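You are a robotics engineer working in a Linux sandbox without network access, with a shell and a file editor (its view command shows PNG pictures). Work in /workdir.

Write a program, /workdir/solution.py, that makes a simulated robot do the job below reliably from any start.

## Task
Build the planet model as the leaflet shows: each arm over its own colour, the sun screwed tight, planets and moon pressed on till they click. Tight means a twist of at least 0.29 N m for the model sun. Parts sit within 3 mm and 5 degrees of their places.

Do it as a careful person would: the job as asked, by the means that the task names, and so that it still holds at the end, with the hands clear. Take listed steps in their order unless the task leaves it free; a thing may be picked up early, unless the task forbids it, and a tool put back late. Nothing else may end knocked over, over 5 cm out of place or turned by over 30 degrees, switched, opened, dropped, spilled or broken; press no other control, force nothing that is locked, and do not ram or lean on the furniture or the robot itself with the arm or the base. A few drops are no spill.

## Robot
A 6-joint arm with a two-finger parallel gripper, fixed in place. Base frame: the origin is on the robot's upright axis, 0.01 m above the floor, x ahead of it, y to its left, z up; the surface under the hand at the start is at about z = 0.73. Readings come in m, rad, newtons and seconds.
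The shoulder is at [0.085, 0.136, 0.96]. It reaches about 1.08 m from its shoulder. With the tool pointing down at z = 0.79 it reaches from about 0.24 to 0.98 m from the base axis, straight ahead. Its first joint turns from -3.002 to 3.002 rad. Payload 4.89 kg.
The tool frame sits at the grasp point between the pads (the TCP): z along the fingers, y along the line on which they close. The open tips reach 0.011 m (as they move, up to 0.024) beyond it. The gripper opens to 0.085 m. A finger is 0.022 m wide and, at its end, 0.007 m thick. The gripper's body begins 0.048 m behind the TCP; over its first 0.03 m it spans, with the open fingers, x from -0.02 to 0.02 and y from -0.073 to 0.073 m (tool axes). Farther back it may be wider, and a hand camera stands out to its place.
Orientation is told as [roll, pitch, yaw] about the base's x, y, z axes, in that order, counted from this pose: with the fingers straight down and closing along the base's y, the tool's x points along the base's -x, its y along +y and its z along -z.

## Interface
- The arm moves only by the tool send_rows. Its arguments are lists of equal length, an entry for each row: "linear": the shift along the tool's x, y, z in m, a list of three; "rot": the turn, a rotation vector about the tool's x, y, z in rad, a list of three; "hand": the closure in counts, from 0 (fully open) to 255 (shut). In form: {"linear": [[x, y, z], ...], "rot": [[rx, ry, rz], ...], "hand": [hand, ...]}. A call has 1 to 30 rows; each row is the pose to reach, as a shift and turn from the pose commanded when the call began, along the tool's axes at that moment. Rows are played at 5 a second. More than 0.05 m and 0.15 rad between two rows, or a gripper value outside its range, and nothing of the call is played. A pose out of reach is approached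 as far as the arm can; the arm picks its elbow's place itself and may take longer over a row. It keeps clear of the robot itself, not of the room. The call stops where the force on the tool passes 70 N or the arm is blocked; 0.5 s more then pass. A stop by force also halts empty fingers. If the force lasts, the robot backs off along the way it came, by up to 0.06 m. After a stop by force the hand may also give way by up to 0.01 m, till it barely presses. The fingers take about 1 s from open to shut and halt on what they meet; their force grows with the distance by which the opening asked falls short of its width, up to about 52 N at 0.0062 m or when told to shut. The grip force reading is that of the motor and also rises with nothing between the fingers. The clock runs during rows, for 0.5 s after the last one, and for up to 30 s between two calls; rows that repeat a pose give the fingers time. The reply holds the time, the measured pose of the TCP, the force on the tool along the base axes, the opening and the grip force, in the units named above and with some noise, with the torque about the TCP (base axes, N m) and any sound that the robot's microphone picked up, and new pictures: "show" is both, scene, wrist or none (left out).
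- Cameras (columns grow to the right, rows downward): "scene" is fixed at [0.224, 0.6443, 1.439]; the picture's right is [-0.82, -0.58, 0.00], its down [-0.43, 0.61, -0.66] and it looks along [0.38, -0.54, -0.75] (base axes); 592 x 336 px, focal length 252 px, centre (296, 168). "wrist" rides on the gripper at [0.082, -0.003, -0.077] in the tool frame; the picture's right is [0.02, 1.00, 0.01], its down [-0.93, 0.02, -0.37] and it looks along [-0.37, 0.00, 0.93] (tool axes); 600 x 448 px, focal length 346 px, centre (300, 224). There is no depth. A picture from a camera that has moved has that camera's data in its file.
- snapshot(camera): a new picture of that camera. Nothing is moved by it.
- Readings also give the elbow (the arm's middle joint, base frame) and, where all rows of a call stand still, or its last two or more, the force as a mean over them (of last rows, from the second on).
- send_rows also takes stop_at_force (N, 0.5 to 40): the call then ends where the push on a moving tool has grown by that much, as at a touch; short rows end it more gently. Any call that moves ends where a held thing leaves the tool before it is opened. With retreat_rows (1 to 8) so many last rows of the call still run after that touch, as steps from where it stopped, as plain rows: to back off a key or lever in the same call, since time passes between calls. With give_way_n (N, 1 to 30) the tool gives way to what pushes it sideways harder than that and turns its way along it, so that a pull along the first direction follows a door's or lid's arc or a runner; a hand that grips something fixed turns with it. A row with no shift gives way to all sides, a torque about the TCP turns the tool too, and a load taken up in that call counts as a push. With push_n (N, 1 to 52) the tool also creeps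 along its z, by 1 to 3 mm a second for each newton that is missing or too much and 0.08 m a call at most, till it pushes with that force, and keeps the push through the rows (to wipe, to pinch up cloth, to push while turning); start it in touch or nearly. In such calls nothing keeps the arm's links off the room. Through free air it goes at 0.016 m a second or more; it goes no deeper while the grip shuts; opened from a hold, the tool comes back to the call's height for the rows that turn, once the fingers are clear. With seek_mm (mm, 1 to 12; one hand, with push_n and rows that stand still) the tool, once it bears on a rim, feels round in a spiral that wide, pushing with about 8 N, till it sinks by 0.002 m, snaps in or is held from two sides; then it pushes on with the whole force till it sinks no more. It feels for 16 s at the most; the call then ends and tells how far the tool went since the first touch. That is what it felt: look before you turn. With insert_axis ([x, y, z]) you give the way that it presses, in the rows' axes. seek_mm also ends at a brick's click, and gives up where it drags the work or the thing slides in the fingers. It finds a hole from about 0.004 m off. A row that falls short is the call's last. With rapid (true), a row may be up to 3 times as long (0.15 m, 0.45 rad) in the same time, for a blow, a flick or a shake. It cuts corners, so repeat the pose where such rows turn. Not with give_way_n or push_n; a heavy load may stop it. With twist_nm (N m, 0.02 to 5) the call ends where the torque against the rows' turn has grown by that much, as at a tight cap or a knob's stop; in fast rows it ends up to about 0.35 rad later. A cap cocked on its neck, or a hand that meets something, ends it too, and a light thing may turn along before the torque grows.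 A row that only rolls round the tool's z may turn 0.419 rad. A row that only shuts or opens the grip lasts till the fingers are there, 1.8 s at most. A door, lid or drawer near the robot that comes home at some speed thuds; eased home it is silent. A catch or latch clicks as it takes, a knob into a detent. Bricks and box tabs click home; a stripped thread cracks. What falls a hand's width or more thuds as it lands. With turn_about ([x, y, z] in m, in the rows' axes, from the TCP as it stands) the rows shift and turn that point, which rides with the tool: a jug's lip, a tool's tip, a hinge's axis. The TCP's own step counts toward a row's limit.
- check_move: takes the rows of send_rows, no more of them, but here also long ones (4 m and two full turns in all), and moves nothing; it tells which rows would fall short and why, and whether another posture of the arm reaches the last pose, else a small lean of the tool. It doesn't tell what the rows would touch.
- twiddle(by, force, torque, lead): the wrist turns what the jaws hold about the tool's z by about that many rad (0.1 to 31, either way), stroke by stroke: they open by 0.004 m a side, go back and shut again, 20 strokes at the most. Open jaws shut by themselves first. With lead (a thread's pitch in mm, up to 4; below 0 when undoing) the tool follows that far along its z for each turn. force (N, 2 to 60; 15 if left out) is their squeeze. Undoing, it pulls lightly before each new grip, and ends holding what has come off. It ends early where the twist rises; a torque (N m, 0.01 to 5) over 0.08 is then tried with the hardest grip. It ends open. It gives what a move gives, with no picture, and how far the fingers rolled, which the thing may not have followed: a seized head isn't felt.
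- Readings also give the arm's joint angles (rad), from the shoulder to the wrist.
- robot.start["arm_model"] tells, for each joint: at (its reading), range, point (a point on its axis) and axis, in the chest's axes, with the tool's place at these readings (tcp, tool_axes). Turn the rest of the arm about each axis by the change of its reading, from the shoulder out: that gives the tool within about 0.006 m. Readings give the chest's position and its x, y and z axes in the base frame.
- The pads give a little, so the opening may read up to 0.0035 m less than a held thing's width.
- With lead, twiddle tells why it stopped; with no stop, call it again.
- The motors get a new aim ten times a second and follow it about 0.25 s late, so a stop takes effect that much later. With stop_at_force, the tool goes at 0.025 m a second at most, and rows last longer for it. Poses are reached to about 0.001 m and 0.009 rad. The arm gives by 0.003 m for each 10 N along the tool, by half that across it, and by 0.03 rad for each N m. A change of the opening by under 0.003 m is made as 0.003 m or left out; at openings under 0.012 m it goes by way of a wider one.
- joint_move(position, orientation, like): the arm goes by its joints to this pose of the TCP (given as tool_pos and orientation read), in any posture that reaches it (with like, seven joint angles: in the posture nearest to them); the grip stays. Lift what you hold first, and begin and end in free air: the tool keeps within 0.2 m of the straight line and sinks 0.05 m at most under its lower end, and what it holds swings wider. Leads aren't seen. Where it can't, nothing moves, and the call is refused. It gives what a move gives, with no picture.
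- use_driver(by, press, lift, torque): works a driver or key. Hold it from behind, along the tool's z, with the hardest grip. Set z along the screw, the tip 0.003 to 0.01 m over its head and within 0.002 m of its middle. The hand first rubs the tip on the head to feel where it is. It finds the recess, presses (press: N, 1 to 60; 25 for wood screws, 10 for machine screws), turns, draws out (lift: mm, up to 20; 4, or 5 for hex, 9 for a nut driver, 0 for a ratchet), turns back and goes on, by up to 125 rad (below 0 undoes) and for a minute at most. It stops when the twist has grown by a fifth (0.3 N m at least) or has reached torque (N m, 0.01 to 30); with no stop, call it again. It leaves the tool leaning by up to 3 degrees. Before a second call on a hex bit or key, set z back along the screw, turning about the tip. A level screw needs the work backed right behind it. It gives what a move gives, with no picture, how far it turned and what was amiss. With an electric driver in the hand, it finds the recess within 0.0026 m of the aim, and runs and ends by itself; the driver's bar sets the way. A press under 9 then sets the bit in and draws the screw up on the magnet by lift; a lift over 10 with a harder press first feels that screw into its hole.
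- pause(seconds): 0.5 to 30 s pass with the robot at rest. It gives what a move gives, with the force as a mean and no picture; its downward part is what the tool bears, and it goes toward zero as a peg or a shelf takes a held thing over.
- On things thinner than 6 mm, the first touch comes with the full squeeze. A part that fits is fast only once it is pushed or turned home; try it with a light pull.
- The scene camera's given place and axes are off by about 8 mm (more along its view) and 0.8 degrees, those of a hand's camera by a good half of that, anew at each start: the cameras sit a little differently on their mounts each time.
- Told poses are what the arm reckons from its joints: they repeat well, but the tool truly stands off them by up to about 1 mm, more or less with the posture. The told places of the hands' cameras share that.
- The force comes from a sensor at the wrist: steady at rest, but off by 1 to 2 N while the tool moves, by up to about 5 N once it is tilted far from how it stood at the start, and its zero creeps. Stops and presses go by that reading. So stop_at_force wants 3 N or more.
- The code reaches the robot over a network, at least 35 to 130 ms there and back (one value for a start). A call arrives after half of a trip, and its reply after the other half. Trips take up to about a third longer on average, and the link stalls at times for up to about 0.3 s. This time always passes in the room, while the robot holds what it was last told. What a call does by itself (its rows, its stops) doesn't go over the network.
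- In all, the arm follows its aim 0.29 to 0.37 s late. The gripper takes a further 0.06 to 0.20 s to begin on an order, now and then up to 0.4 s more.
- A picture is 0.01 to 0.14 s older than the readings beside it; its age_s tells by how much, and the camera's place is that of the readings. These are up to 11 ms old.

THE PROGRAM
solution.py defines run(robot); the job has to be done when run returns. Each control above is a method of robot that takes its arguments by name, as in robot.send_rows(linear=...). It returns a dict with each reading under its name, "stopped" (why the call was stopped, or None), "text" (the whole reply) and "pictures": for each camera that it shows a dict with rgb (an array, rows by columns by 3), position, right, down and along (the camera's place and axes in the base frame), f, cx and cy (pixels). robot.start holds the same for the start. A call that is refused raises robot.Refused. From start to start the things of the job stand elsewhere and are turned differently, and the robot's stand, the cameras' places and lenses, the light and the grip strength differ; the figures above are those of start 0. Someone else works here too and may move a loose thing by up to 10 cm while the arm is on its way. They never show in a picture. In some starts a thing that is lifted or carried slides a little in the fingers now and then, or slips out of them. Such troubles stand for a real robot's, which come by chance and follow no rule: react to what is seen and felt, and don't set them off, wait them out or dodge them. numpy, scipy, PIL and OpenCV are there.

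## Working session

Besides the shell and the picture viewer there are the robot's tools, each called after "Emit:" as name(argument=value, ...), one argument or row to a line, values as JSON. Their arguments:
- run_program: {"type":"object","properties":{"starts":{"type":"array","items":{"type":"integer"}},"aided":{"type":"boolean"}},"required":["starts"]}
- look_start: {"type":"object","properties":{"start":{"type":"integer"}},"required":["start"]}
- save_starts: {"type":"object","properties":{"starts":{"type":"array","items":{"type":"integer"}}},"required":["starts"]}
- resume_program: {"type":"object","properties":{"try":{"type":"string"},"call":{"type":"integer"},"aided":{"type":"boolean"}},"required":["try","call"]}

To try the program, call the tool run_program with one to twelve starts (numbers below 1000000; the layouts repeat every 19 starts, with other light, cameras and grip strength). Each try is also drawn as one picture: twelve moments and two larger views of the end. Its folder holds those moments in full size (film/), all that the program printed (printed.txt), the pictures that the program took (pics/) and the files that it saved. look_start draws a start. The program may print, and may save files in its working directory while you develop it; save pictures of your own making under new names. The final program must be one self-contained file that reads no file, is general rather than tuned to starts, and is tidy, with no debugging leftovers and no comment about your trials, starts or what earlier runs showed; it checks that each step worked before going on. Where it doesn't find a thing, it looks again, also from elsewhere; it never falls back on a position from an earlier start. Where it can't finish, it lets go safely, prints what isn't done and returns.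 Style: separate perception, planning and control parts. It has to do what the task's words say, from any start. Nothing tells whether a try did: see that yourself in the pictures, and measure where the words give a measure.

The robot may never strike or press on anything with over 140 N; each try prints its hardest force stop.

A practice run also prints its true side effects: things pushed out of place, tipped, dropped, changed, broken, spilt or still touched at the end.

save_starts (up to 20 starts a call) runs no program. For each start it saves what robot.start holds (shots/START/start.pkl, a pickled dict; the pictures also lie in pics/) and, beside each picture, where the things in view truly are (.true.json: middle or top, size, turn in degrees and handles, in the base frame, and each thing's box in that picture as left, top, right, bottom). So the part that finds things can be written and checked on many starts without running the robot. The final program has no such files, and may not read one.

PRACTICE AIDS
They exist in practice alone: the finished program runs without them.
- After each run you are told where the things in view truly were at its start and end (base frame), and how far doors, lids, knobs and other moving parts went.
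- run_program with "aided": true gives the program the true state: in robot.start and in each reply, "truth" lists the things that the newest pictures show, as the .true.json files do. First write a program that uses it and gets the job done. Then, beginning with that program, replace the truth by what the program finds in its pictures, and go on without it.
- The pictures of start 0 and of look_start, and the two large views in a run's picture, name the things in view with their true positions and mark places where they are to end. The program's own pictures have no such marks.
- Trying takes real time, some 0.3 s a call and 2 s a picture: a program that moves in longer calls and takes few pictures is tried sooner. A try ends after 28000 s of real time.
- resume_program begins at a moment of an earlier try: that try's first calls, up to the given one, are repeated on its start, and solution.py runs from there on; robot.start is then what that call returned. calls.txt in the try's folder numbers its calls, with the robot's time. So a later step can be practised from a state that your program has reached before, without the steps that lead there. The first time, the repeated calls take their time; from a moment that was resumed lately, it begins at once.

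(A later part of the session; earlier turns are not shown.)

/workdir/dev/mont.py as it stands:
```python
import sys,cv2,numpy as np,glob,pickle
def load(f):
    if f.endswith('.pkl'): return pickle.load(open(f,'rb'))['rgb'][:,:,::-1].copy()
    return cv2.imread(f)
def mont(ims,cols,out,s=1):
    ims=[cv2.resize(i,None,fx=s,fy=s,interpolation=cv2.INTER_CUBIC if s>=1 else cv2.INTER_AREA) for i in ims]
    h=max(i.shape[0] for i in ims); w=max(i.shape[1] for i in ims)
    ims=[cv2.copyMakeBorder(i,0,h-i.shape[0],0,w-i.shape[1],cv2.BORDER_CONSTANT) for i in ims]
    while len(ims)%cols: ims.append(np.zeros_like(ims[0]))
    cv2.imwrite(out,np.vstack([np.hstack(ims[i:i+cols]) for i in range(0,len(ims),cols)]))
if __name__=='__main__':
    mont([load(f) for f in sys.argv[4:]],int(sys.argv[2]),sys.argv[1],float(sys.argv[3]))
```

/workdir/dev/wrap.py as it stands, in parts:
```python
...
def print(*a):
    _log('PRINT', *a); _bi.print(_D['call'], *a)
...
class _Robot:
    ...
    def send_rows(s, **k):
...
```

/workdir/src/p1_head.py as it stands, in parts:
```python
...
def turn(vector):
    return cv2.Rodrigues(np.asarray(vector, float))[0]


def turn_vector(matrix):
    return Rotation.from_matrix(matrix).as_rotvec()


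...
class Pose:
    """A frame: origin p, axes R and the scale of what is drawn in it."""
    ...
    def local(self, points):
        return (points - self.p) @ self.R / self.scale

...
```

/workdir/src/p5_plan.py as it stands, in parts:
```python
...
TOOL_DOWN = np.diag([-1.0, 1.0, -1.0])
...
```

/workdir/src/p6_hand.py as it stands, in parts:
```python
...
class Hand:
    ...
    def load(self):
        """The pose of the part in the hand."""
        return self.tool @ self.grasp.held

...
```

```bash
cd /workdir; wc -l src/*; grep -v "route\|sight_stand" runs/018_start5/log.txt | grep -v "     \. " | cut -c1-330; echo; sed -n '/install ( teal/,$p' runs/018_start5/log.txt | grep "     \. " | cut -c1-220
```

```text
  117 src/p1_head.py
  153 src/p2_kit.py
  177 src/p3_view.py
  307 src/p4_find.py
  336 src/p5_plan.py
  269 src/p6_hand.py
  248 src/p7_job.py
 1607 total
  16   37.0 calibrate ((v0 v0 v0 v0 v0 v0 v0) (<720.0 191.1 745.0 y3.6 t0.3> <720.9 198.6 745.0 y3.6 t0.3> <723.6 180.8 745.0 y3.9 t0.7> <719.8 191.1 745.0 y3.6 t0.4> <720.6 184.1 745.0 y3.6 t0.3> <718.1 201.6 745.0 y3.9 t0.5> <720.0 191.2 745.0 y3.6 t0.3>)) -> (<720.3 191.0 756.4 y4.5 t0.3> <1.2 0.2 2.5 y-0.9 t0.2> 0.9801)  TRU
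  16   37.0 read_sectors ((v0 v0 v0 v0 v0 v0 v0) <720.3 191.0 756.4 y4.5 t0.3>) -> {blue arm:1, teal arm:7, brown arm:4, orange arm:0, red arm:2, green arm:6, yellow arm:3, grey arm:5}  
  36   74.7 refine_board (<711.7 156.7 756.4 y-96.0 t0.0> (v0 v0 v0 v0 v0 v0 v0 v0 v0 v0 v0 v0 v0 v0 v0 v0 v0)) -> <712.8 157.9 756.4 y-96.2 t0.0>  
  36   74.7 find_leaflet ((v0 v0 v0 v0 v0 v0 v0 v0 v0 v0 v0 v0 v0 v0 v0 v0 v0) <712.8 157.9 756.4 y-96.2 t0.0>) -> <987.2 208.0 747.5 y-103.7 t0.0> 3.3s 
  36   74.7 locate ((blue arm teal arm brown arm orange arm red arm green arm yellow arm grey arm sleeve sun Jupiter Saturn Uranus Neptune moon Mercury Venus Earth Mars) (v0 v0 v0 v0 v0 v0 v0 v0 v0 v0 v0 v0 v0 v0 v0 v0 v0) <712.8 157.9 756.4 y-96.2 t0.0> [366]) -> {Neptune:<620.6 -166.5 770.2 y0.0 t0.0>, Earth:<903.0 85.2 759.4 
  36   74.7 grasp ( brown arm T1 0 [462]) -> (<1.2 0.0 24.1 y-10.1 t174.0> 0.04055)  
  36   74.7 grasp ( grey arm T1 0 [430]) -> (<-0.0 0.0 24.1 y-180.0 t180.0> 0.04055)  
  36   74.7 grasp ( sleeve T4 0 [464]) -> (<-3.6 0.0 26.2 y129.4 t168.0> 0.0348)  
  36   74.7 > clear_away ( Jupiter)
  44  116.8 locate ((Uranus) (v0 v0 v0) <712.8 157.9 756.4 y-96.2 t0.0> [883] [0.6016 0.1827 0.7761] 0.15) -> {}  
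  44  116.8 refresh ( (v0 v0 v0) [0.6016 0.1827 0.7761]) -> None  
  44  116.8 identify ( Jupiter (v0 v0 v0)) -> None  0.58
  44  116.8 orient_ball (Jupiter <601.5 182.6 775.6 y0.0 t0.0> (v0 v0 v0) <712.8 157.9 756.4 y-96.2 t0.0>) -> (<601.5 182.6 775.6 y0.0 t0.0> 0.4119)  TRUE@44 [0.602, 0.182, 0.775] y132.0 t0 z[0.756, 0.794]
  44  116.8 inspect ( Jupiter) -> <601.5 182.6 775.6 y0.0 t0.0>  TRUE@44 [0.602, 0.182, 0.775] y132.0 t0 z[0.756, 0.794]
  44  116.8 > rehouse ( Jupiter)
  44  116.8 grasp ( Jupiter T60 -2.519) -> (<0.0 0.0 16.2 y40.0 t180.0> 0.04788)  
  44  116.8 > pick ( Jupiter (<0.0 0.0 16.2 y40.0 t180.0> 0.04788))
  48  123.1 confirm (Jupiter <601.5 182.6 775.6 y0.0 t0.0> v0) -> <601.7 182.1 775.6 y0.0 t0.0>  TRUE@48 [0.602, 0.182, 0.775] y132.0 t0 z[0.756, 0.794]
  54  132.6 > set_down ( T60)
  56  135.2 measure_held (Jupiter <0.4 0.0 15.7 y39.7 t179.8> <631.5 297.7 833.1 y69.6 t179.8> v0) -> <1.3 0.5 14.2 y39.7 t179.8>  TRUE@56 [0.632, 0.298, 0.817] y162.0 t0 z[0.798, 0.836]
  61  141.8 lower ( <632.2 298.1 776.0 y30.0 t0.0> 0.006 3 0.0015) -> 0.001121  end<632.4 297.5 777.1 y29.9 t0.3>
  63  144.8 grasp ( Earth T24 0 [516]) -> (<0.0 0.0 17.5 y140.0 t180.0> 0.03321)  
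  63  144.8 > install ( blue arm)
  67  153.9 locate ((Uranus) (v0 v0) <712.8 157.9 756.4 y-96.2 t0.0> [883] [0.8663 0.46   0.7681] 0.15) -> {}  
  67  153.9 refresh ( (v0 v0) [0.8663 0.46   0.7681]) -> None  
  67  153.9 identify ( blue arm (v0 v0)) -> None  0.63
  67  153.9 inspect ( blue arm) -> <865.9 459.9 759.8 y15.6 t4.1>  TRUE@67 [0.951, 0.483, 0.768] y16.0 t4 z[0.748, 0.789]
  67  153.9 grasp ( blue arm T1 0.571) -> (<2.4 0.0 23.9 y-169.8 t168.0> 0.04055)  
  67  153.9 > pick ( blue arm (<2.4 0.0 23.9 y-169.8 t168.0> 0.04055))
  70  158.3 confirm (blue arm <865.9 459.9 759.8 y15.6 t4.1> v0) -> <865.6 459.9 759.8 y15.6 t4.1>  TRUE@70 [0.951, 0.483, 0.768] y16.0 t4 z[0.748, 0.789]
  78  171.0 measure_held (blue arm <2.0 0.1 24.0 y-169.7 t167.7> <717.7 188.8 950.3 y-120.5 t167.6> v0) -> <1.9 0.4 24.0 y-169.2 t167.7>  TRUE@78 [0.777, 0.257, 0.941] y49.0 t1 z[0.926, 0.955]
  78  171.0 track_stand (<720.3 191.0 756.4 y4.5 t0.3> v0) -> <720.2 191.0 756.4 y4.4 t0.3>  TRUE@78 [0.721, 0.19, 0.831] y-86.0 t0 z[0.756, 0.905]
  83  179.2 lower ( <720.1 191.0 840.9 y49.4 t0.3> 0.068 20 0.005) -> -0.006329  end<720.1 190.4 834.6 y49.3 t0.3>
  89  187.6 track_stand (<720.2 191.0 756.4 y4.4 t0.3> v0) -> <720.3 190.6 756.4 y4.5 t0.3>  TRUE@89 [0.721, 0.19, 0.831] y-86.0 t0 z[0.756, 0.905]
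  89  187.6 shows_mounted (blue arm <720.2 190.6 781.6 y49.5 t0.3> 0.0593 v0) -> True  TRUE@89 [0.778, 0.257, 0.792] y49.0 t3 z[0.772, 0.812]
  89  187.6 grasp ( brown arm T1 0 [462]) -> (<0.0 -0.0 24.1 y-10.0 t180.0> 0.04055)  
  89  187.6 grasp ( grey arm T1 0 [430]) -> (<0.0 0.0 26.1 y-180.0 t180.0> 0.04055)  
  89  187.6 grasp ( sleeve T4 0 [464]) -> (<-3.6 0.0 26.2 y129.4 t168.0> 0.0348)  
  89  187.6 grasp ( Earth T24 0 [516]) -> (<0.0 0.0 17.5 y140.0 t180.0> 0.03321)  
  89  187.6 > install ( teal arm)
  94  197.9 locate ((Uranus) (v0 v0) <712.8 157.9 756.4 y-96.2 t0.0> [803] [0.7622 0.4019 0.7681] 0.15) -> {}  
  94  197.9 refresh ( (v0 v0) [0.7622 0.4019 0.7681]) -> None  
  94  197.9 identify ( teal arm (v0 v0)) -> None  0.22
  94  197.9 inspect ( teal arm) -> <762.2 401.9 756.0 y92.2 t0.8>  TRUE@94 [0.76, 0.478, 0.771] y92.0 t0 z[0.756, 0.785]
  94  197.9 grasp ( teal arm T1 -0.698) -> (<5.5 -0.0 26.1 y20.0 t180.0> 0.04055) 1.3s 
  94  197.9 > pick ( teal arm (<5.5 -0.0 26.1 y20.0 t180.0> 0.04055))
  97  203.9 confirm (teal arm <762.2 401.9 756.0 y92.2 t0.8> v0) -> <762.2 401.5 756.0 y91.9 t0.8>  TRUE@97 [0.76, 0.478, 0.771] y92.0 t0 z[0.756, 0.785]
 107  223.5 measure_held (teal arm <5.9 0.0 26.2 y20.2 t179.9> <714.4 192.5 953.3 y-20.0 t179.7> v0) -> <5.7 0.2 26.2 y20.2 t180.0>  TRUE@107 [0.779, 0.141, 0.941] y-40.0 t1 z[0.926, 0.956]
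 107  223.5 track_stand (<720.3 190.6 756.4 y4.5 t0.3> v0) -> <720.5 190.7 756.4 y4.5 t0.3>  TRUE@107 [0.721, 0.19, 0.831] y-86.0 t0 z[0.756, 0.905]
 112  231.9 lower ( <720.4 190.7 840.9 y-40.5 t0.3> 0.068 20 0.005) -> -0.007319  end<720.6 190.6 833.6 y-40.5 t0.2>
 117  239.6 track_stand (<720.5 190.7 756.4 y4.5 t0.3> v0) -> <721.2 190.8 756.4 y4.6 t0.3>  TRUE@117 [0.721, 0.191, 0.831] y-85.0 t0 z[0.756, 0.905]
 117  239.6 shows_mounted (teal arm <721.0 190.8 793.2 y-40.4 t0.3> 0.04776 v0) -> True  TRUE@117 [0.78, 0.14, 0.842] y-40.0 t3 z[0.823, 0.862]
 117  239.6 grasp ( brown arm T1 0 [462]) -> (<0.0 -0.0 24.1 y-10.0 t180.0> 0.04055)  
 117  239.6 grasp ( grey arm T1 0 [430]) -> (<0.0 0.0 26.1 y-180.0 t180.0> 0.04055)  
 117  239.6 grasp ( sleeve T4 0 [464]) -> (<-1.8 -0.0 26.4 y149.9 t174.0> 0.0348)  
 117  239.6 grasp ( Earth T24 0 [516]) -> (<0.0 0.0 17.5 y139.4 t168.0> 0.03321)  
 117  239.6 PRINT Stopped: dev stop
 118  244.0 PRINT Not fitted: brown arm, orange arm, red arm, green arm, yellow arm, grey arm, sleeve, sun, Jupiter, Saturn, Uranus, Neptune, moon, Mercury, Venus, Earth, Mars.

  90  190.3     . 5 134  [0.7503, 0.3585, 0.8765] [-0.044, -0.346, 1.171] F [-0.6, 0.6, 1.2] T -0.04 w 0.04  
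  91  191.2     . 1 134  [0.7496, 0.3578, 0.8592] [-0.035, -0.351, 1.169] F [0.0, 0.5, 1.8] T 0.0 w 0.04  
  92  192.3     . 2 134 {'show': 'wrist'} [0.7496, 0.3578, 0.8592] [-0.035, -0.351, 1.169] F [0.0, 0.9, 1.9] T 0.0 w 0.04  
  93  196.8     . 19 134  [0.7448, 0.4462, 0.8583] [-0.363, -0.298, -0.599] F [-0.3, -1.8, -1.8] T 0.03 w 0.04  
  94  197.9     . 2 134 {'show': 'wrist'} [0.7448, 0.446, 0.8581] [-0.363, -0.297, -0.597] F [-0.3, -1.7, -1.7] T 0.03 w 0.04  
  95  200.5     . 2 134  [0.7448, 0.446, 0.8581] [-0.363, -0.297, -0.597] F [-0.1, -1.4, -1.7] T 0.01 w 0.04  
  96  202.8     . 8 134  [0.7655, 0.3966, 0.8247] [-0.016, 0.007, -1.185] F [-0.8, -0.3, -0.3] T -0.01 w 0.04  
  97  203.9     . 2 134 {'show': 'wrist'} [0.7653, 0.3969, 0.8247] [-0.016, 0.007, -1.185] F [-0.7, -0.2, -0.2] T 0.0 w 0.04  
  98  205.0     . 2 134  [0.765, 0.397, 0.8238] [-0.007, 0.008, -1.185] F [-0.5, 0.2, -0.2] T -0.01 w 0.04  
  99  206.1     . 2 134  [0.7643, 0.3962, 0.8237] [-0.007, 0.008, -1.185] F [-0.2, 0.0, -0.5] T -0.01 w 0.04  
 100  207.2     . 2 134  [0.7656, 0.3961, 0.8241] [-0.009, 0.017, -1.194] F [-0.1, 0.0, -0.4] T 0.01 w 0.04  
 101  209.8     . 9 134 {'stop_at_force': 5} [0.7641, 0.3956, 0.7824] [-0.009, 0.009, -1.185] F [-0.1, -0.3, 0.1] T 0.02 w 0.04  
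 102  211.7     . 2 255  [0.7642, 0.3957, 0.7822] [-0.009, 0.009, -1.185] F [-0.6, -0.1, 0.2] T 0.02 w 0.0288  
 103  213.3     . 4 255  [0.7648, 0.3961, 0.8251] [-0.009, 0.009, -1.185] F [-0.3, 0.0, -0.4] T 0.0 w 0.0288  
 104  215.0     . 4 255  [0.7648, 0.3965, 0.9557] [-0.009, 0.009, -1.185] F [-0.3, 0.1, -1.0] T -0.01 w 0.0288  
 105  221.5     . 29 255  [0.7142, 0.1924, 0.9566] [-0.002, 0.007, 2.784] F [-0.8, -0.3, -0.4] T -0.01 w 0.0288  
 106  222.4     . 1 255  [0.7145, 0.1925, 0.9531] [-0.005, 0.0, 2.793] F [-0.6, 0.2, -0.4] T 0.0 w 0.0288  
 107  223.5     . 2 255 {'show': 'wrist'} [0.7144, 0.1925, 0.9533] [-0.005, 0.0, 2.793] F [-0.6, 0.4, -0.6] T -0.01 w 0.0288  
 108  224.7     . 2 255  [0.7152, 0.1932, 0.9351] [0.0, 0.005, 2.782] F [-0.1, -0.2, 0.2] T -0.01 w 0.0288  
 109  225.8     . 2 255  [0.7145, 0.1926, 0.9348] [-0.004, 0.0, 2.787] F [0.3, -0.2, 0.0] T 0.0 w 0.0288  
 110  226.9     . 2 255  [0.7152, 0.1932, 0.9347] [-0.004, 0.0, 2.787] F [-0.4, -0.1, -0.6] T 0.01 w 0.0288  
 111  228.0     . 2 255  [0.7149, 0.1919, 0.9357] [0.002, 0.007, 2.787] F [-0.1, 0.1, -0.6] T 0.01 w 0.0288  
 112  231.9     . 16 255 {'stop_at_force': 20, 'give_way_n': 2} [0.7153, 0.1927, 0.8598] [-0.003, 0.002, 2.787] F [-0.1, -0.6, -0.3] T 0.0 w 0.0288  
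 113  233.3     . 2 134  [0.7153, 0.1927, 0.8598] [-0.003, 0.002, 2.787] F [-0.1, -0.2, 0.2] T 0.0 w 0.0404  
 114  235.6     . 8 134  [0.7148, 0.1927, 0.9459] [-0.003, 0.002, 2.787] F [-0.1, 0.0, -0.3] T -0.01 w 0.0404  
 115  237.7     . 6 134  [0.8195, 0.2221, 0.9169] [0.529, -0.085, 3.032] F [-0.7, -1.3, -2.0] T 0.04 w 0.0404  
 116  238.6     . 1 134  [0.8199, 0.2211, 0.9051] [0.543, -0.087, 3.03] F [-0.7, -1.6, -2.0] T 0.05 w 0.0404  
 117  239.6     . 2 134 {'show': 'wrist'} [0.8199, 0.2211, 0.9053] [0.541, -0.087, 3.031] F [-0.8, -1.6, -1.9] T 0.05 w 0.0404  
 118  244.0     . 9 134  [0.5309, 0.1429, 1.0754] [0.0, 0.004, 2.986] F [-0.3, -0.1, -0.2] T -0.02 w 0.0404  
```

```bash
cd /workdir && cat > solution.py <<'E'
import numpy as np,pickle
def run(robot):
    out=[]
    def s(l,r=(0,0,0),n=2,**k):
        x=robot.send_rows(linear=[list(l)]*n,rot=[list(r)]*n,hand=[0]*n,**k)
        out.append((l,r,k,x['tool_pos'],x['orientation'],x['joint angles']))
    s((0,0,0))
    for i in range(25): s((.0001,0,0))
    for i in range(8): s((-.0002,0,0))
    for i in range(12): s((0,0,0),(0,0,.002))
    s((0,0,0),(0,0,.4));s((0,0,0),(0,.14,0));s((0,0,0),(0,0,.3))
    for i in range(20): s((0,.0002,0))
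    for i in range(10): s((0,0,.005))
    for i in range(10): s((0,0,0),(.002,0,0))
    for i in range(10): s((0,0,.001),stop_at_force=5)
    pickle.dump((robot.start['tool_pos'],robot.start['orientation'],out),open('o.pkl','wb'))
E
```

```text
(no output)
```

Emit:
run_program(
  starts=[0],
  aided=true,
)

```text
start 0: the program ran to its end; ended at 110 s after 99 calls; force stops 0; side effects: none; picture: runs/019_start0/film.png
truly, at the start (base frame, m): planet stand middle [0.684, 0.265, 0.814], turned -140.0 degrees; planet arm middle [0.754, 0.571, 0.753], turned 88.0 degrees; planet arm middle [0.868, 0.542, 0.753], turned -83.0 degrees; planet arm middle [0.797, 0.581, 0.753], turned 97.0 degrees; planet arm middle [0.676, 0.568, 0.753], turned 105.0 degrees; planet arm middle [0.617, 0.588, 0.753], turned 74.0 degrees; planet arm middle [0.639, 0.046, 0.753], turned -174.0 degrees; planet arm middle [0.562, 0.674, 0.753], turned 1.0 degrees; planet arm middle [0.515, 0.206, 0.744], turned 113.0 degrees; brass sleeve middle [0.542, 0.273, 0.748], turned -33.0 degrees; planet neptune middle [0.838, -0.039, 0.76], turned -90.0 degrees; planet uranus middle [0.829, -0.132, 0.753], turned 93.0 degrees; planet saturn middle [0.675, -0.074, 0.755], turned 154.0 degrees; planet jupiter middle [0.558, 0.083, 0.758], turned -77.0 degrees; planet mars middle [0.665, -0.136, 0.748], turned -13.0 degrees; planet earth middle [0.9, 0.095, 0.742], turned -103.0 degrees
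truly, at the end (base frame, m): planet stand middle [0.684, 0.265, 0.814], turned -140.0 degrees; planet arm middle [0.754, 0.571, 0.753], turned 88.0 degrees; planet arm middle [0.868, 0.542, 0.753], turned -83.0 degrees; planet arm middle [0.797, 0.581, 0.753], turned 97.0 degrees; planet arm middle [0.676, 0.568, 0.753], turned 105.0 degrees; planet arm middle [0.617, 0.588, 0.753], turned 74.0 degrees; planet arm middle [0.639, 0.046, 0.753], turned -174.0 degrees; planet arm middle [0.562, 0.674, 0.753], turned 1.0 degrees; planet arm middle [0.515, 0.206, 0.744], turned 113.0 degrees; brass sleeve middle [0.542, 0.273, 0.748], turned -33.0 degrees; planet neptune middle [0.838, -0.039, 0.76], turned -90.0 degrees; planet saturn middle [0.675, -0.074, 0.755], turned 154.0 degrees; planet jupiter middle [0.558, 0.083, 0.758], turned -77.0 degrees; planet mars middle [0.665, -0.136, 0.748], turned -13.0 degrees; planet earth middle [0.9, 0.095, 0.742], turned -103.0 degrees; planet venus middle [0.641, -0.188, 0.741], turned -28.0 degrees
```

```bash
cd /workdir && cat > /tmp/a.py <<'E'
import sys; sys.path.insert(0,'dev')
from lib import *
p,o,out=pickle.load(open(sorted(glob.glob('runs/*/o.pkl'))[-1],'rb'))
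C=Pose(p,Rotation.from_euler('xyz',o).as_matrix()@TOOL_DOWN); M0=C
np.set_printoptions(precision=2)
for l,r,k,p,o,q in out:
    C=C@Pose(l,turn(r)); M=Pose(p,Rotation.from_euler('xyz',o).as_matrix()@TOOL_DOWN)
    print(np.array(l)*1e3,np.array(r)*1e3,np.array(p)*1e3,o,'step(tool)',M0.local(M.p)*1e3,'err',C.local(M.p)*1e3,(turn_vector(C.R.T@M.R)*1e3).round()); M0=M
E
python /tmp/a.py
```

```text
[0. 0. 0.] [0. 0. 0.] [ 549.    46.  1087.8] [0.001, 0.002, 0.0] step(tool) [-0.  -0.   0.1] err [-0.  -0.   0.1] [0. 0. 0.]
[0.1 0.  0. ] [0. 0. 0.] [ 549.    46.  1087.8] [0.001, 0.002, 0.0] step(tool) [0. 0. 0.] err [-0.1 -0.   0.1] [0. 0. 0.]
[0.1 0.  0. ] [0. 0. 0.] [ 549.    46.  1087.8] [0.001, 0.002, 0.0] step(tool) [0. 0. 0.] err [-0.2 -0.   0.1] [0. 0. 0.]
[0.1 0.  0. ] [0. 0. 0.] [ 549.    46.  1087.8] [0.001, 0.002, 0.0] step(tool) [0. 0. 0.] err [-0.3 -0.   0.1] [0. 0. 0.]
[0.1 0.  0. ] [0. 0. 0.] [ 549.    46.  1087.8] [0.001, 0.002, 0.0] step(tool) [0. 0. 0.] err [-0.4 -0.   0.1] [0. 0. 0.]
[0.1 0.  0. ] [0. 0. 0.] [ 549.    46.  1087.8] [0.001, 0.002, 0.0] step(tool) [0. 0. 0.] err [-0.5 -0.   0.1] [0. 0. 0.]
[0.1 0.  0. ] [0. 0. 0.] [ 549.    46.  1087.8] [0.001, 0.002, 0.0] step(tool) [0. 0. 0.] err [-0.6 -0.   0.1] [0. 0. 0.]
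[0.1 0.  0. ] [0. 0. 0.] [ 549.    46.  1087.9] [0.001, 0.002, 0.0] step(tool) [ 0.   0.  -0.1] err [-0.7 -0.   0. ] [0. 0. 0.]
[0.1 0.  0. ] [0. 0. 0.] [ 548.1   45.5 1087.9] [0.001, 0.002, 0.0] step(tool) [ 0.9 -0.5  0. ] err [ 0.1 -0.5  0. ] [0. 0. 0.]
[0.1 0.  0. ] [0. 0. 0.] [ 548.1   45.5 1087.8] [0.001, 0.002, 0.0] step(tool) [-0.  -0.   0.1] err [-0.  -0.5  0.1] [0. 0. 0.]
[0.1 0.  0. ] [0. 0. 0.] [ 548.1   45.5 1087.8] [0.001, 0.002, 0.0] step(tool) [0. 0. 0.] err [-0.1 -0.5  0.1] [0. 0. 0.]
[0.1 0.  0. ] [0. 0. 0.] [ 547.8   46.  1087.8] [0.001, 0.002, 0.0] step(tool) [0.3 0.5 0. ] err [ 0.1 -0.   0.1] [0. 0. 0.]
[0.1 0.  0. ] [0. 0. 0.] [ 547.8   45.9 1087.8] [0.001, 0.002, 0.0] step(tool) [ 0.  -0.1 -0. ] err [-0.  -0.1  0.1] [0. 0. 0.]
[0.1 0.  0. ] [0. 0. 0.] [ 547.8   45.9 1087.8] [0.001, 0.002, 0.0] step(tool) [0. 0. 0.] err [-0.1 -0.1  0.1] [0. 0. 0.]
[0.1 0.  0. ] [0. 0. 0.] [ 547.8   45.9 1087.8] [0.001, 0.002, 0.0] step(tool) [0. 0. 0.] err [-0.2 -0.1  0.1] [0. 0. 0.]
[0.1 0.  0. ] [0. 0. 0.] [ 547.8   45.9 1087.8] [0.001, 0.002, 0.0] step(tool) [0. 0. 0.] err [-0.3 -0.1  0.1] [0. 0. 0.]
[0.1 0.  0. ] [0. 0. 0.] [ 547.8   45.9 1087.8] [0.001, 0.002, 0.0] step(tool) [0. 0. 0.] err [-0.4 -0.1  0.1] [0. 0. 0.]
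[0.1 0.  0. ] [0. 0. 0.] [ 547.8   45.9 1087.8] [0.001, 0.002, 0.0] step(tool) [0. 0. 0.] err [-0.5 -0.1  0.1] [0. 0. 0.]
[0.1 0.  0. ] [0. 0. 0.] [ 547.8   45.9 1087.8] [0.001, 0.002, 0.0] step(tool) [0. 0. 0.] err [-0.6 -0.1  0.1] [0. 0. 0.]
[0.1 0.  0. ] [0. 0. 0.] [ 547.8   45.9 1087.8] [0.001, 0.002, 0.0] step(tool) [0. 0. 0.] err [-0.7 -0.1  0.1] [0. 0. 0.]
[0.1 0.  0. ] [0. 0. 0.] [ 546.8   45.7 1088. ] [0.001, 0.002, 0.0] step(tool) [ 1.  -0.2 -0.2] err [ 0.2 -0.3 -0.1] [0. 0. 0.]
[0.1 0.  0. ] [0. 0. 0.] [ 546.8   45.8 1087.9] [0.001, 0.002, 0.0] step(tool) [-0.   0.1  0.1] err [ 0.1 -0.2  0. ] [0. 0. 0.]
[0.1 0.  0. ] [0. 0. 0.] [ 546.8   45.8 1087.9] [0.001, 0.002, 0.0] step(tool) [0. 0. 0.] err [-0.  -0.2  0. ] [0. 0. 0.]
[0.1 0.  0. ] [0. 0. 0.] [ 546.6   46.3 1087.8] [0.001, 0.002, 0.0] step(tool) [0.2 0.5 0.1] err [0.1  0.3  0.11] [0. 0. 0.]
[0.1 0.  0. ] [0. 0. 0.] [ 546.6   46.2 1087.8] [0.001, 0.002, 0.0] step(tool) [ 0.  -0.1 -0. ] err [-0.   0.2  0.1] [0. 0. 0.]
[0.1 0.  0. ] [0. 0. 0.] [ 546.6   46.2 1087.8] [0.001, 0.002, 0.0] step(tool) [0. 0. 0.] err [-0.1  0.2  0.1] [0. 0. 0.]
[-0.2  0.   0. ] [0. 0. 0.] [ 546.6   46.2 1087.8] [0.001, 0.002, 0.0] step(tool) [0. 0. 0.] err [0.1 0.2 0.1] [0. 0. 0.]
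[-0.2  0.   0. ] [0. 0. 0.] [ 546.6   46.2 1087.8] [0.001, 0.002, 0.0] step(tool) [0. 0. 0.] err [0.3 0.2 0.1] [0. 0. 0.]
[-0.2  0.   0. ] [0. 0. 0.] [ 546.6   46.2 1087.8] [0.001, 0.002, 0.0] step(tool) [0. 0. 0.] err [0.5 0.2 0.1] [0. 0. 0.]
[-0.2  0.   0. ] [0. 0. 0.] [ 546.6   46.2 1087.8] [0.001, 0.002, 0.0] step(tool) [0. 0. 0.] err [0.7 0.2 0.1] [0. 0. 0.]
[-0.2  0.   0. ] [0. 0. 0.] [ 547.6   46.1 1087.8] [0.001, 0.002, 0.0] step(tool) [-1.  -0.1 -0. ] err [-0.1  0.1  0.1] [0. 0. 0.]
[-0.2  0.   0. ] [0. 0. 0.] [ 547.5   46.1 1087.8] [0.001, 0.002, 0.0] step(tool) [ 0.1 -0.   0. ] err [0.2 0.1 0.1] [0. 0. 0.]
[-0.2  0.   0. ] [0. 0. 0.] [ 547.5   46.1 1087.8] [0.001, 0.002, 0.0] step(tool) [0. 0. 0.] err [0.4 0.1 0.1] [0. 0. 0.]
[-0.2  0.   0. ] [0. 0. 0.] [ 547.5   46.1 1087.8] [0.001, 0.002, 0.0] step(tool) [0. 0. 0.] err [0.6 0.1 0.1] [0. 0. 0.]
[0. 0. 0.] [0. 0. 2.] [ 547.5   46.1 1087.8] [0.001, 0.002, 0.0] step(tool) [0. 0. 0.] err [0.6 0.1 0.1] [ 0.  0. -2.]
[0. 0. 0.] [0. 0. 2.] [ 547.5   46.1 1087.8] [0.001, 0.002, 0.0] step(tool) [0. 0. 0.] err [0.6 0.1 0.1] [-0.  0. -4.]
[0. 0. 0.] [0. 0. 2.] [ 547.5   46.1 1087.8] [0.002, 0.002, -0.009] step(tool) [0. 0. 0.] err [0.6 0.1 0.1] [-1. -0.  3.]
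[0. 0. 0.] [0. 0. 2.] [ 547.5   46.1 1087.8] [0.002, 0.002, -0.009] step(tool) [0. 0. 0.] err [0.6 0.1 0.1] [-1. -0.  1.]
[0. 0. 0.] [0. 0. 2.] [ 547.5   46.1 1087.8] [0.002, 0.002, -0.009] step(tool) [0. 0. 0.] err [0.6  0.09 0.1 ] [-1. -0. -1.]
[0. 0. 0.] [0. 0. 2.] [ 547.5   46.1 1087.8] [0.002, 0.002, -0.009] step(tool) [0. 0. 0.] err [0.6  0.09 0.1 ] [-1. -0. -3.]
[0. 0. 0.] [0. 0. 2.] [ 547.5   46.1 1087.8] [0.002, 0.002, -0.009] step(tool) [0. 0. 0.] err [0.6  0.09 0.1 ] [-1. -0. -5.]
[0. 0. 0.] [0. 0. 2.] [ 547.5   46.1 1087.8] [0.002, 0.002, -0.017] step(tool) [0. 0. 0.] err [0.6  0.09 0.1 ] [-1. -0.  1.]
[0. 0. 0.] [0. 0. 2.] [ 547.5   46.1 1087.8] [0.002, 0.002, -0.017] step(tool) [0. 0. 0.] err [0.6  0.09 0.1 ] [-1. -0. -1.]
[0. 0. 0.] [0. 0. 2.] [ 547.5   46.1 1087.8] [0.002, 0.002, -0.017] step(tool) [0. 0. 0.] err [0.6  0.09 0.1 ] [-1. -0. -3.]
[0. 0. 0.] [0. 0. 2.] [ 547.5   46.1 1087.8] [0.002, 0.002, -0.017] step(tool) [0. 0. 0.] err [0.6  0.09 0.1 ] [-1. -0. -5.]
[0. 0. 0.] [0. 0. 2.] [ 547.5   46.1 1087.8] [0.002, 0.002, -0.026] step(tool) [0. 0. 0.] err [0.6  0.09 0.1 ] [-1. -0.  2.]
[0. 0. 0.] [  0.   0. 400.] [ 547.5   46.1 1087.8] [0.0, 0.002, -0.421] step(tool) [0. 0. 0.] err [ 0.59 -0.16  0.1 ] [ 0. -0. -3.]
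[0. 0. 0.] [  0. 140.   0.] [ 548.3   46.4 1088.3] [0.002, 0.141, -0.421] step(tool) [-0.61  0.6  -0.5 ] err [ 0.04  0.45 -0.4 ] [-1. -1. -3.]
[0. 0. 0.] [  0.   0. 300.] [ 548.    46.3 1087.6] [-0.04, 0.138, -0.723] step(tool) [ 0.13 -0.22  0.73] err [0.23 0.17 0.33] [-2.  2. -4.]
[0.  0.2 0. ] [0. 0. 0.] [ 548.    46.3 1087.6] [-0.04, 0.138, -0.723] step(tool) [0. 0. 0.] err [ 0.23 -0.03  0.33] [-2.  2. -4.]
[0.  0.2 0. ] [0. 0. 0.] [ 548.    46.3 1087.6] [-0.04, 0.138, -0.723] step(tool) [0. 0. 0.] err [ 0.23 -0.23  0.33] [-2.  2. -4.]
[0.  0.2 0. ] [0. 0. 0.] [ 548.    46.3 1087.6] [-0.04, 0.138, -0.721] step(tool) [0. 0. 0.] err [ 0.23 -0.43  0.33] [-1.  2. -6.]
[0.  0.2 0. ] [0. 0. 0.] [ 548.6   46.8 1087.8] [-0.04, 0.138, -0.721] step(tool) [-0.09  0.76 -0.25] err [0.14 0.13 0.08] [-1.  2. -6.]
[0.  0.2 0. ] [0. 0. 0.] [ 548.6   46.8 1087.8] [-0.04, 0.138, -0.721] step(tool) [0. 0. 0.] err [ 0.14 -0.07  0.08] [-1.  2. -6.]
[0.  0.2 0. ] [0. 0. 0.] [ 548.6   46.8 1087.8] [-0.04, 0.138, -0.721] step(tool) [0. 0. 0.] err [ 0.14 -0.27  0.08] [-1.  2. -6.]
[0.  0.2 0. ] [0. 0. 0.] [ 548.6   46.8 1087.8] [-0.04, 0.138, -0.723] step(tool) [0. 0. 0.] err [ 0.14 -0.47  0.08] [-2.  2. -4.]
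[0.  0.2 0. ] [0. 0. 0.] [ 549.8   47.3 1087.9] [-0.04, 0.138, -0.721] step(tool) [-0.55  1.16 -0.22] err [-0.4   0.5  -0.14] [-1.  2. -6.]
[0.  0.2 0. ] [0. 0. 0.] [ 549.8   47.2 1087.9] [-0.04, 0.138, -0.722] step(tool) [-0.07 -0.08 -0.01] err [-0.47  0.22 -0.15] [-2.  2. -5.]
[0.  0.2 0. ] [0. 0. 0.] [ 549.8   47.2 1087.9] [-0.04, 0.138, -0.722] step(tool) [0. 0. 0.] err [-0.47  0.02 -0.15] [-2.  2. -5.]
[0.  0.2 0. ] [0. 0. 0.] [ 549.8   47.2 1087.9] [-0.04, 0.138, -0.722] step(tool) [0. 0. 0.] err [-0.47 -0.18 -0.15] [-2.  2. -5.]
[0.  0.2 0. ] [0. 0. 0.] [ 549.8   47.2 1087.9] [-0.04, 0.138, -0.721] step(tool) [0. 0. 0.] err [-0.47 -0.38 -0.15] [-1.  2. -6.]
[0.  0.2 0. ] [0. 0. 0.] [ 550.5   47.7 1087.8] [-0.04, 0.138, -0.721] step(tool) [-0.21  0.84  0.04] err [-0.67  0.26 -0.11] [-1.  2. -6.]
[0.  0.2 0. ] [0. 0. 0.] [ 550.5   47.6 1087.8] [-0.04, 0.138, -0.721] step(tool) [-0.07 -0.08 -0.01] err [-0.74 -0.01 -0.12] [-1.  2. -6.]
[0.  0.2 0. ] [0. 0. 0.] [ 550.5   47.6 1087.8] [-0.04, 0.138, -0.721] step(tool) [0. 0. 0.] err [-0.74 -0.21 -0.12] [-1.  2. -6.]
[0.  0.2 0. ] [0. 0. 0.] [ 550.5   47.6 1087.8] [-0.04, 0.138, -0.721] step(tool) [0. 0. 0.] err [-0.74 -0.41 -0.12] [-1.  2. -6.]
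[0.  0.2 0. ] [0. 0. 0.] [ 549.9   48.6 1087.8] [-0.04, 0.138, -0.721] step(tool) [1.1  0.36 0.14] err [ 0.37 -0.26  0.02] [-1.  2. -6.]
[0.  0.2 0. ] [0. 0. 0.] [ 549.9   48.6 1087.8] [-0.04, 0.138, -0.721] step(tool) [0. 0. 0.] err [ 0.37 -0.46  0.02] [-1.  2. -6.]
[0.  0.2 0. ] [0. 0. 0.] [ 550.5   49.3 1087.8] [-0.04, 0.138, -0.721] step(tool) [ 0.01  0.92 -0.04] err [ 0.38  0.26 -0.02] [-1.  2. -6.]
[0.  0.2 0. ] [0. 0. 0.] [ 550.4   49.2 1087.8] [-0.04, 0.138, -0.721] step(tool) [ 0.01 -0.14  0.01] err [ 0.39 -0.08 -0.01] [-1.  2. -6.]
[0. 0. 5.] [0. 0. 0.] [ 550.5   49.  1082.5] [-0.04, 0.138, -0.721] step(tool) [-0.93  0.12  5.22] err [-0.53  0.06  0.21] [-1.  2. -6.]
[0. 0. 5.] [0. 0. 0.] [ 549.    49.7 1078.2] [-0.04, 0.138, -0.721] step(tool) [ 0.98 -0.28  4.49] err [ 0.46 -0.22 -0.3 ] [-1.  2. -6.]
[0. 0. 5.] [0. 0. 0.] [ 548.5   50.2 1072.9] [-0.04, 0.138, -0.721] step(tool) [-0.03  0.26  5.34] err [0.44 0.04 0.04] [-1.  2. -6.]
[0. 0. 5.] [0. 0. 0.] [ 548.5   50.4 1067.7] [-0.04, 0.138, -0.721] step(tool) [-0.58  0.36  5.16] err [-0.14  0.41  0.2 ] [-1.  2. -6.]
[0. 0. 5.] [0. 0. 0.] [ 547.5   50.6 1062.6] [-0.04, 0.138, -0.721] step(tool) [ 0.17 -0.3   5.19] err [0.05 0.11 0.39] [-1.  2. -6.]
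[0. 0. 5.] [0. 0. 0.] [ 546.7   51.6 1058. ] [-0.04, 0.138, -0.721] step(tool) [0.62 0.41 4.72] err [0.67 0.53 0.11] [-1.  2. -6.]
[0. 0. 5.] [0. 0. 0.] [ 546.1   50.5 1053. ] [-0.04, 0.138, -0.723] step(tool) [-0.96 -1.02  4.96] err [-0.28 -0.48  0.07] [-2.  2. -4.]
[0. 0. 5.] [0. 0. 0.] [ 545.5   51.6 1047.9] [-0.04, 0.138, -0.721] step(tool) [0.46 0.64 5.19] err [0.19 0.16 0.26] [-1.  2. -6.]
[0. 0. 5.] [0. 0. 0.] [ 545.4   51.5 1043.1] [-0.04, 0.138, -0.721] step(tool) [-0.65  0.05  4.76] err [-0.45  0.22  0.02] [-1.  2. -6.]
[0. 0. 5.] [0. 0. 0.] [ 543.9   52.  1038.1] [-0.04, 0.138, -0.721] step(tool) [ 0.76 -0.41  5.17] err [ 0.31 -0.19  0.19] [-1.  2. -6.]
[0. 0. 0.] [2. 0. 0.] [ 543.9   52.  1038.1] [-0.04, 0.138, -0.721] step(tool) [0. 0. 0.] err [ 0.31 -0.19  0.19] [-3.  2. -6.]
[0. 0. 0.] [2. 0. 0.] [ 543.9   52.  1038.1] [-0.04, 0.138, -0.721] step(tool) [0. 0. 0.] err [ 0.31 -0.19  0.19] [-5.  2. -6.]
[0. 0. 0.] [2. 0. 0.] [ 543.9   52.1 1038.1] [-0.049, 0.14, -0.722] step(tool) [0.07 0.08 0.01] err [ 0.38 -0.11  0.2 ] [ 1.  4. -5.]
[0. 0. 0.] [2. 0. 0.] [ 543.9   52.1 1038.1] [-0.049, 0.14, -0.722] step(tool) [0. 0. 0.] err [ 0.38 -0.11  0.2 ] [-1.  4. -5.]
[0. 0. 0.] [2. 0. 0.] [ 543.9   52.1 1038.1] [-0.049, 0.14, -0.722] step(tool) [0. 0. 0.] err [ 0.38 -0.11  0.2 ] [-3.  4. -5.]
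[0. 0. 0.] [2. 0. 0.] [ 543.9   52.1 1038.1] [-0.049, 0.14, -0.722] step(tool) [0. 0. 0.] err [ 0.38 -0.11  0.2 ] [-5.  4. -5.]
[0. 0. 0.] [2. 0. 0.] [ 543.9   52.1 1038.1] [-0.058, 0.136, -0.724] step(tool) [0. 0. 0.] err [ 0.38 -0.11  0.2 ] [ 2. -0. -3.]
[0. 0. 0.] [2. 0. 0.] [ 543.9   52.1 1038.2] [-0.058, 0.136, -0.724] step(tool) [ 0.01 -0.01 -0.1 ] err [ 0.39 -0.11  0.1 ] [ 0. -0. -3.]
[0. 0. 0.] [2. 0. 0.] [ 543.9   52.1 1038.2] [-0.058, 0.136, -0.724] step(tool) [0. 0. 0.] err [ 0.39 -0.11  0.1 ] [-2. -0. -3.]
[0. 0. 0.] [2. 0. 0.] [ 543.9   52.1 1038.2] [-0.058, 0.136, -0.724] step(tool) [0. 0. 0.] err [ 0.39 -0.11  0.1 ] [-4. -0. -3.]
[0. 0. 1.] [0. 0. 0.] [ 543.9   52.  1037.1] [-0.058, 0.136, -0.724] step(tool) [-0.21 -0.01  1.08] err [ 0.18 -0.12  0.18] [-4. -0. -3.]
[0. 0. 1.] [0. 0. 0.] [ 543.8   52.1 1036.1] [-0.058, 0.136, -0.724] step(tool) [0.   0.07 1.01] err [ 0.18 -0.05  0.19] [-4. -0. -3.]
[0. 0. 1.] [0. 0. 0.] [ 543.8   52.1 1035.1] [-0.058, 0.136, -0.724] step(tool) [-0.14  0.06  0.99] err [0.05 0.01 0.18] [-4. -0. -3.]
[0. 0. 1.] [0. 0. 0.] [ 543.9   51.9 1034. ] [-0.058, 0.136, -0.724] step(tool) [-0.35 -0.02  1.06] err [-0.31 -0.    0.25] [-4. -0. -3.]
[0. 0. 1.] [0. 0. 0.] [ 543.9   52.  1033.1] [-0.058, 0.136, -0.724] step(tool) [-0.06  0.13  0.89] err [-0.36  0.13  0.14] [-4. -0. -3.]
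[0. 0. 1.] [0. 0. 0.] [ 544.    52.1 1032. ] [-0.058, 0.136, -0.724] step(tool) [-0.16  0.2   1.08] err [-0.52  0.33  0.22] [-4. -0. -3.]
[0. 0. 1.] [0. 0. 0.] [ 543.3   52.4 1031.1] [-0.058, 0.136, -0.724] step(tool) [ 0.59 -0.18  1.  ] err [0.07 0.16 0.22] [-4. -0. -3.]
[0. 0. 1.] [0. 0. 0.] [ 543.5   52.4 1030.3] [-0.058, 0.136, -0.724] step(tool) [-0.26  0.18  0.76] err [-0.18  0.34 -0.02] [-4. -0. -3.]
[0. 0. 1.] [0. 0. 0.] [ 543.3   52.5 1029.3] [-0.058, 0.136, -0.724] step(tool) [0.08 0.   1.02] err [-0.1   0.34  0.  ] [-4. -0. -3.]
[0. 0. 1.] [0. 0. 0.] [ 542.7   52.2 1028.5] [-0.058, 0.136, -0.724] step(tool) [ 0.14 -0.57  0.86] err [ 0.03 -0.23 -0.13] [-4. -0. -3.]
```

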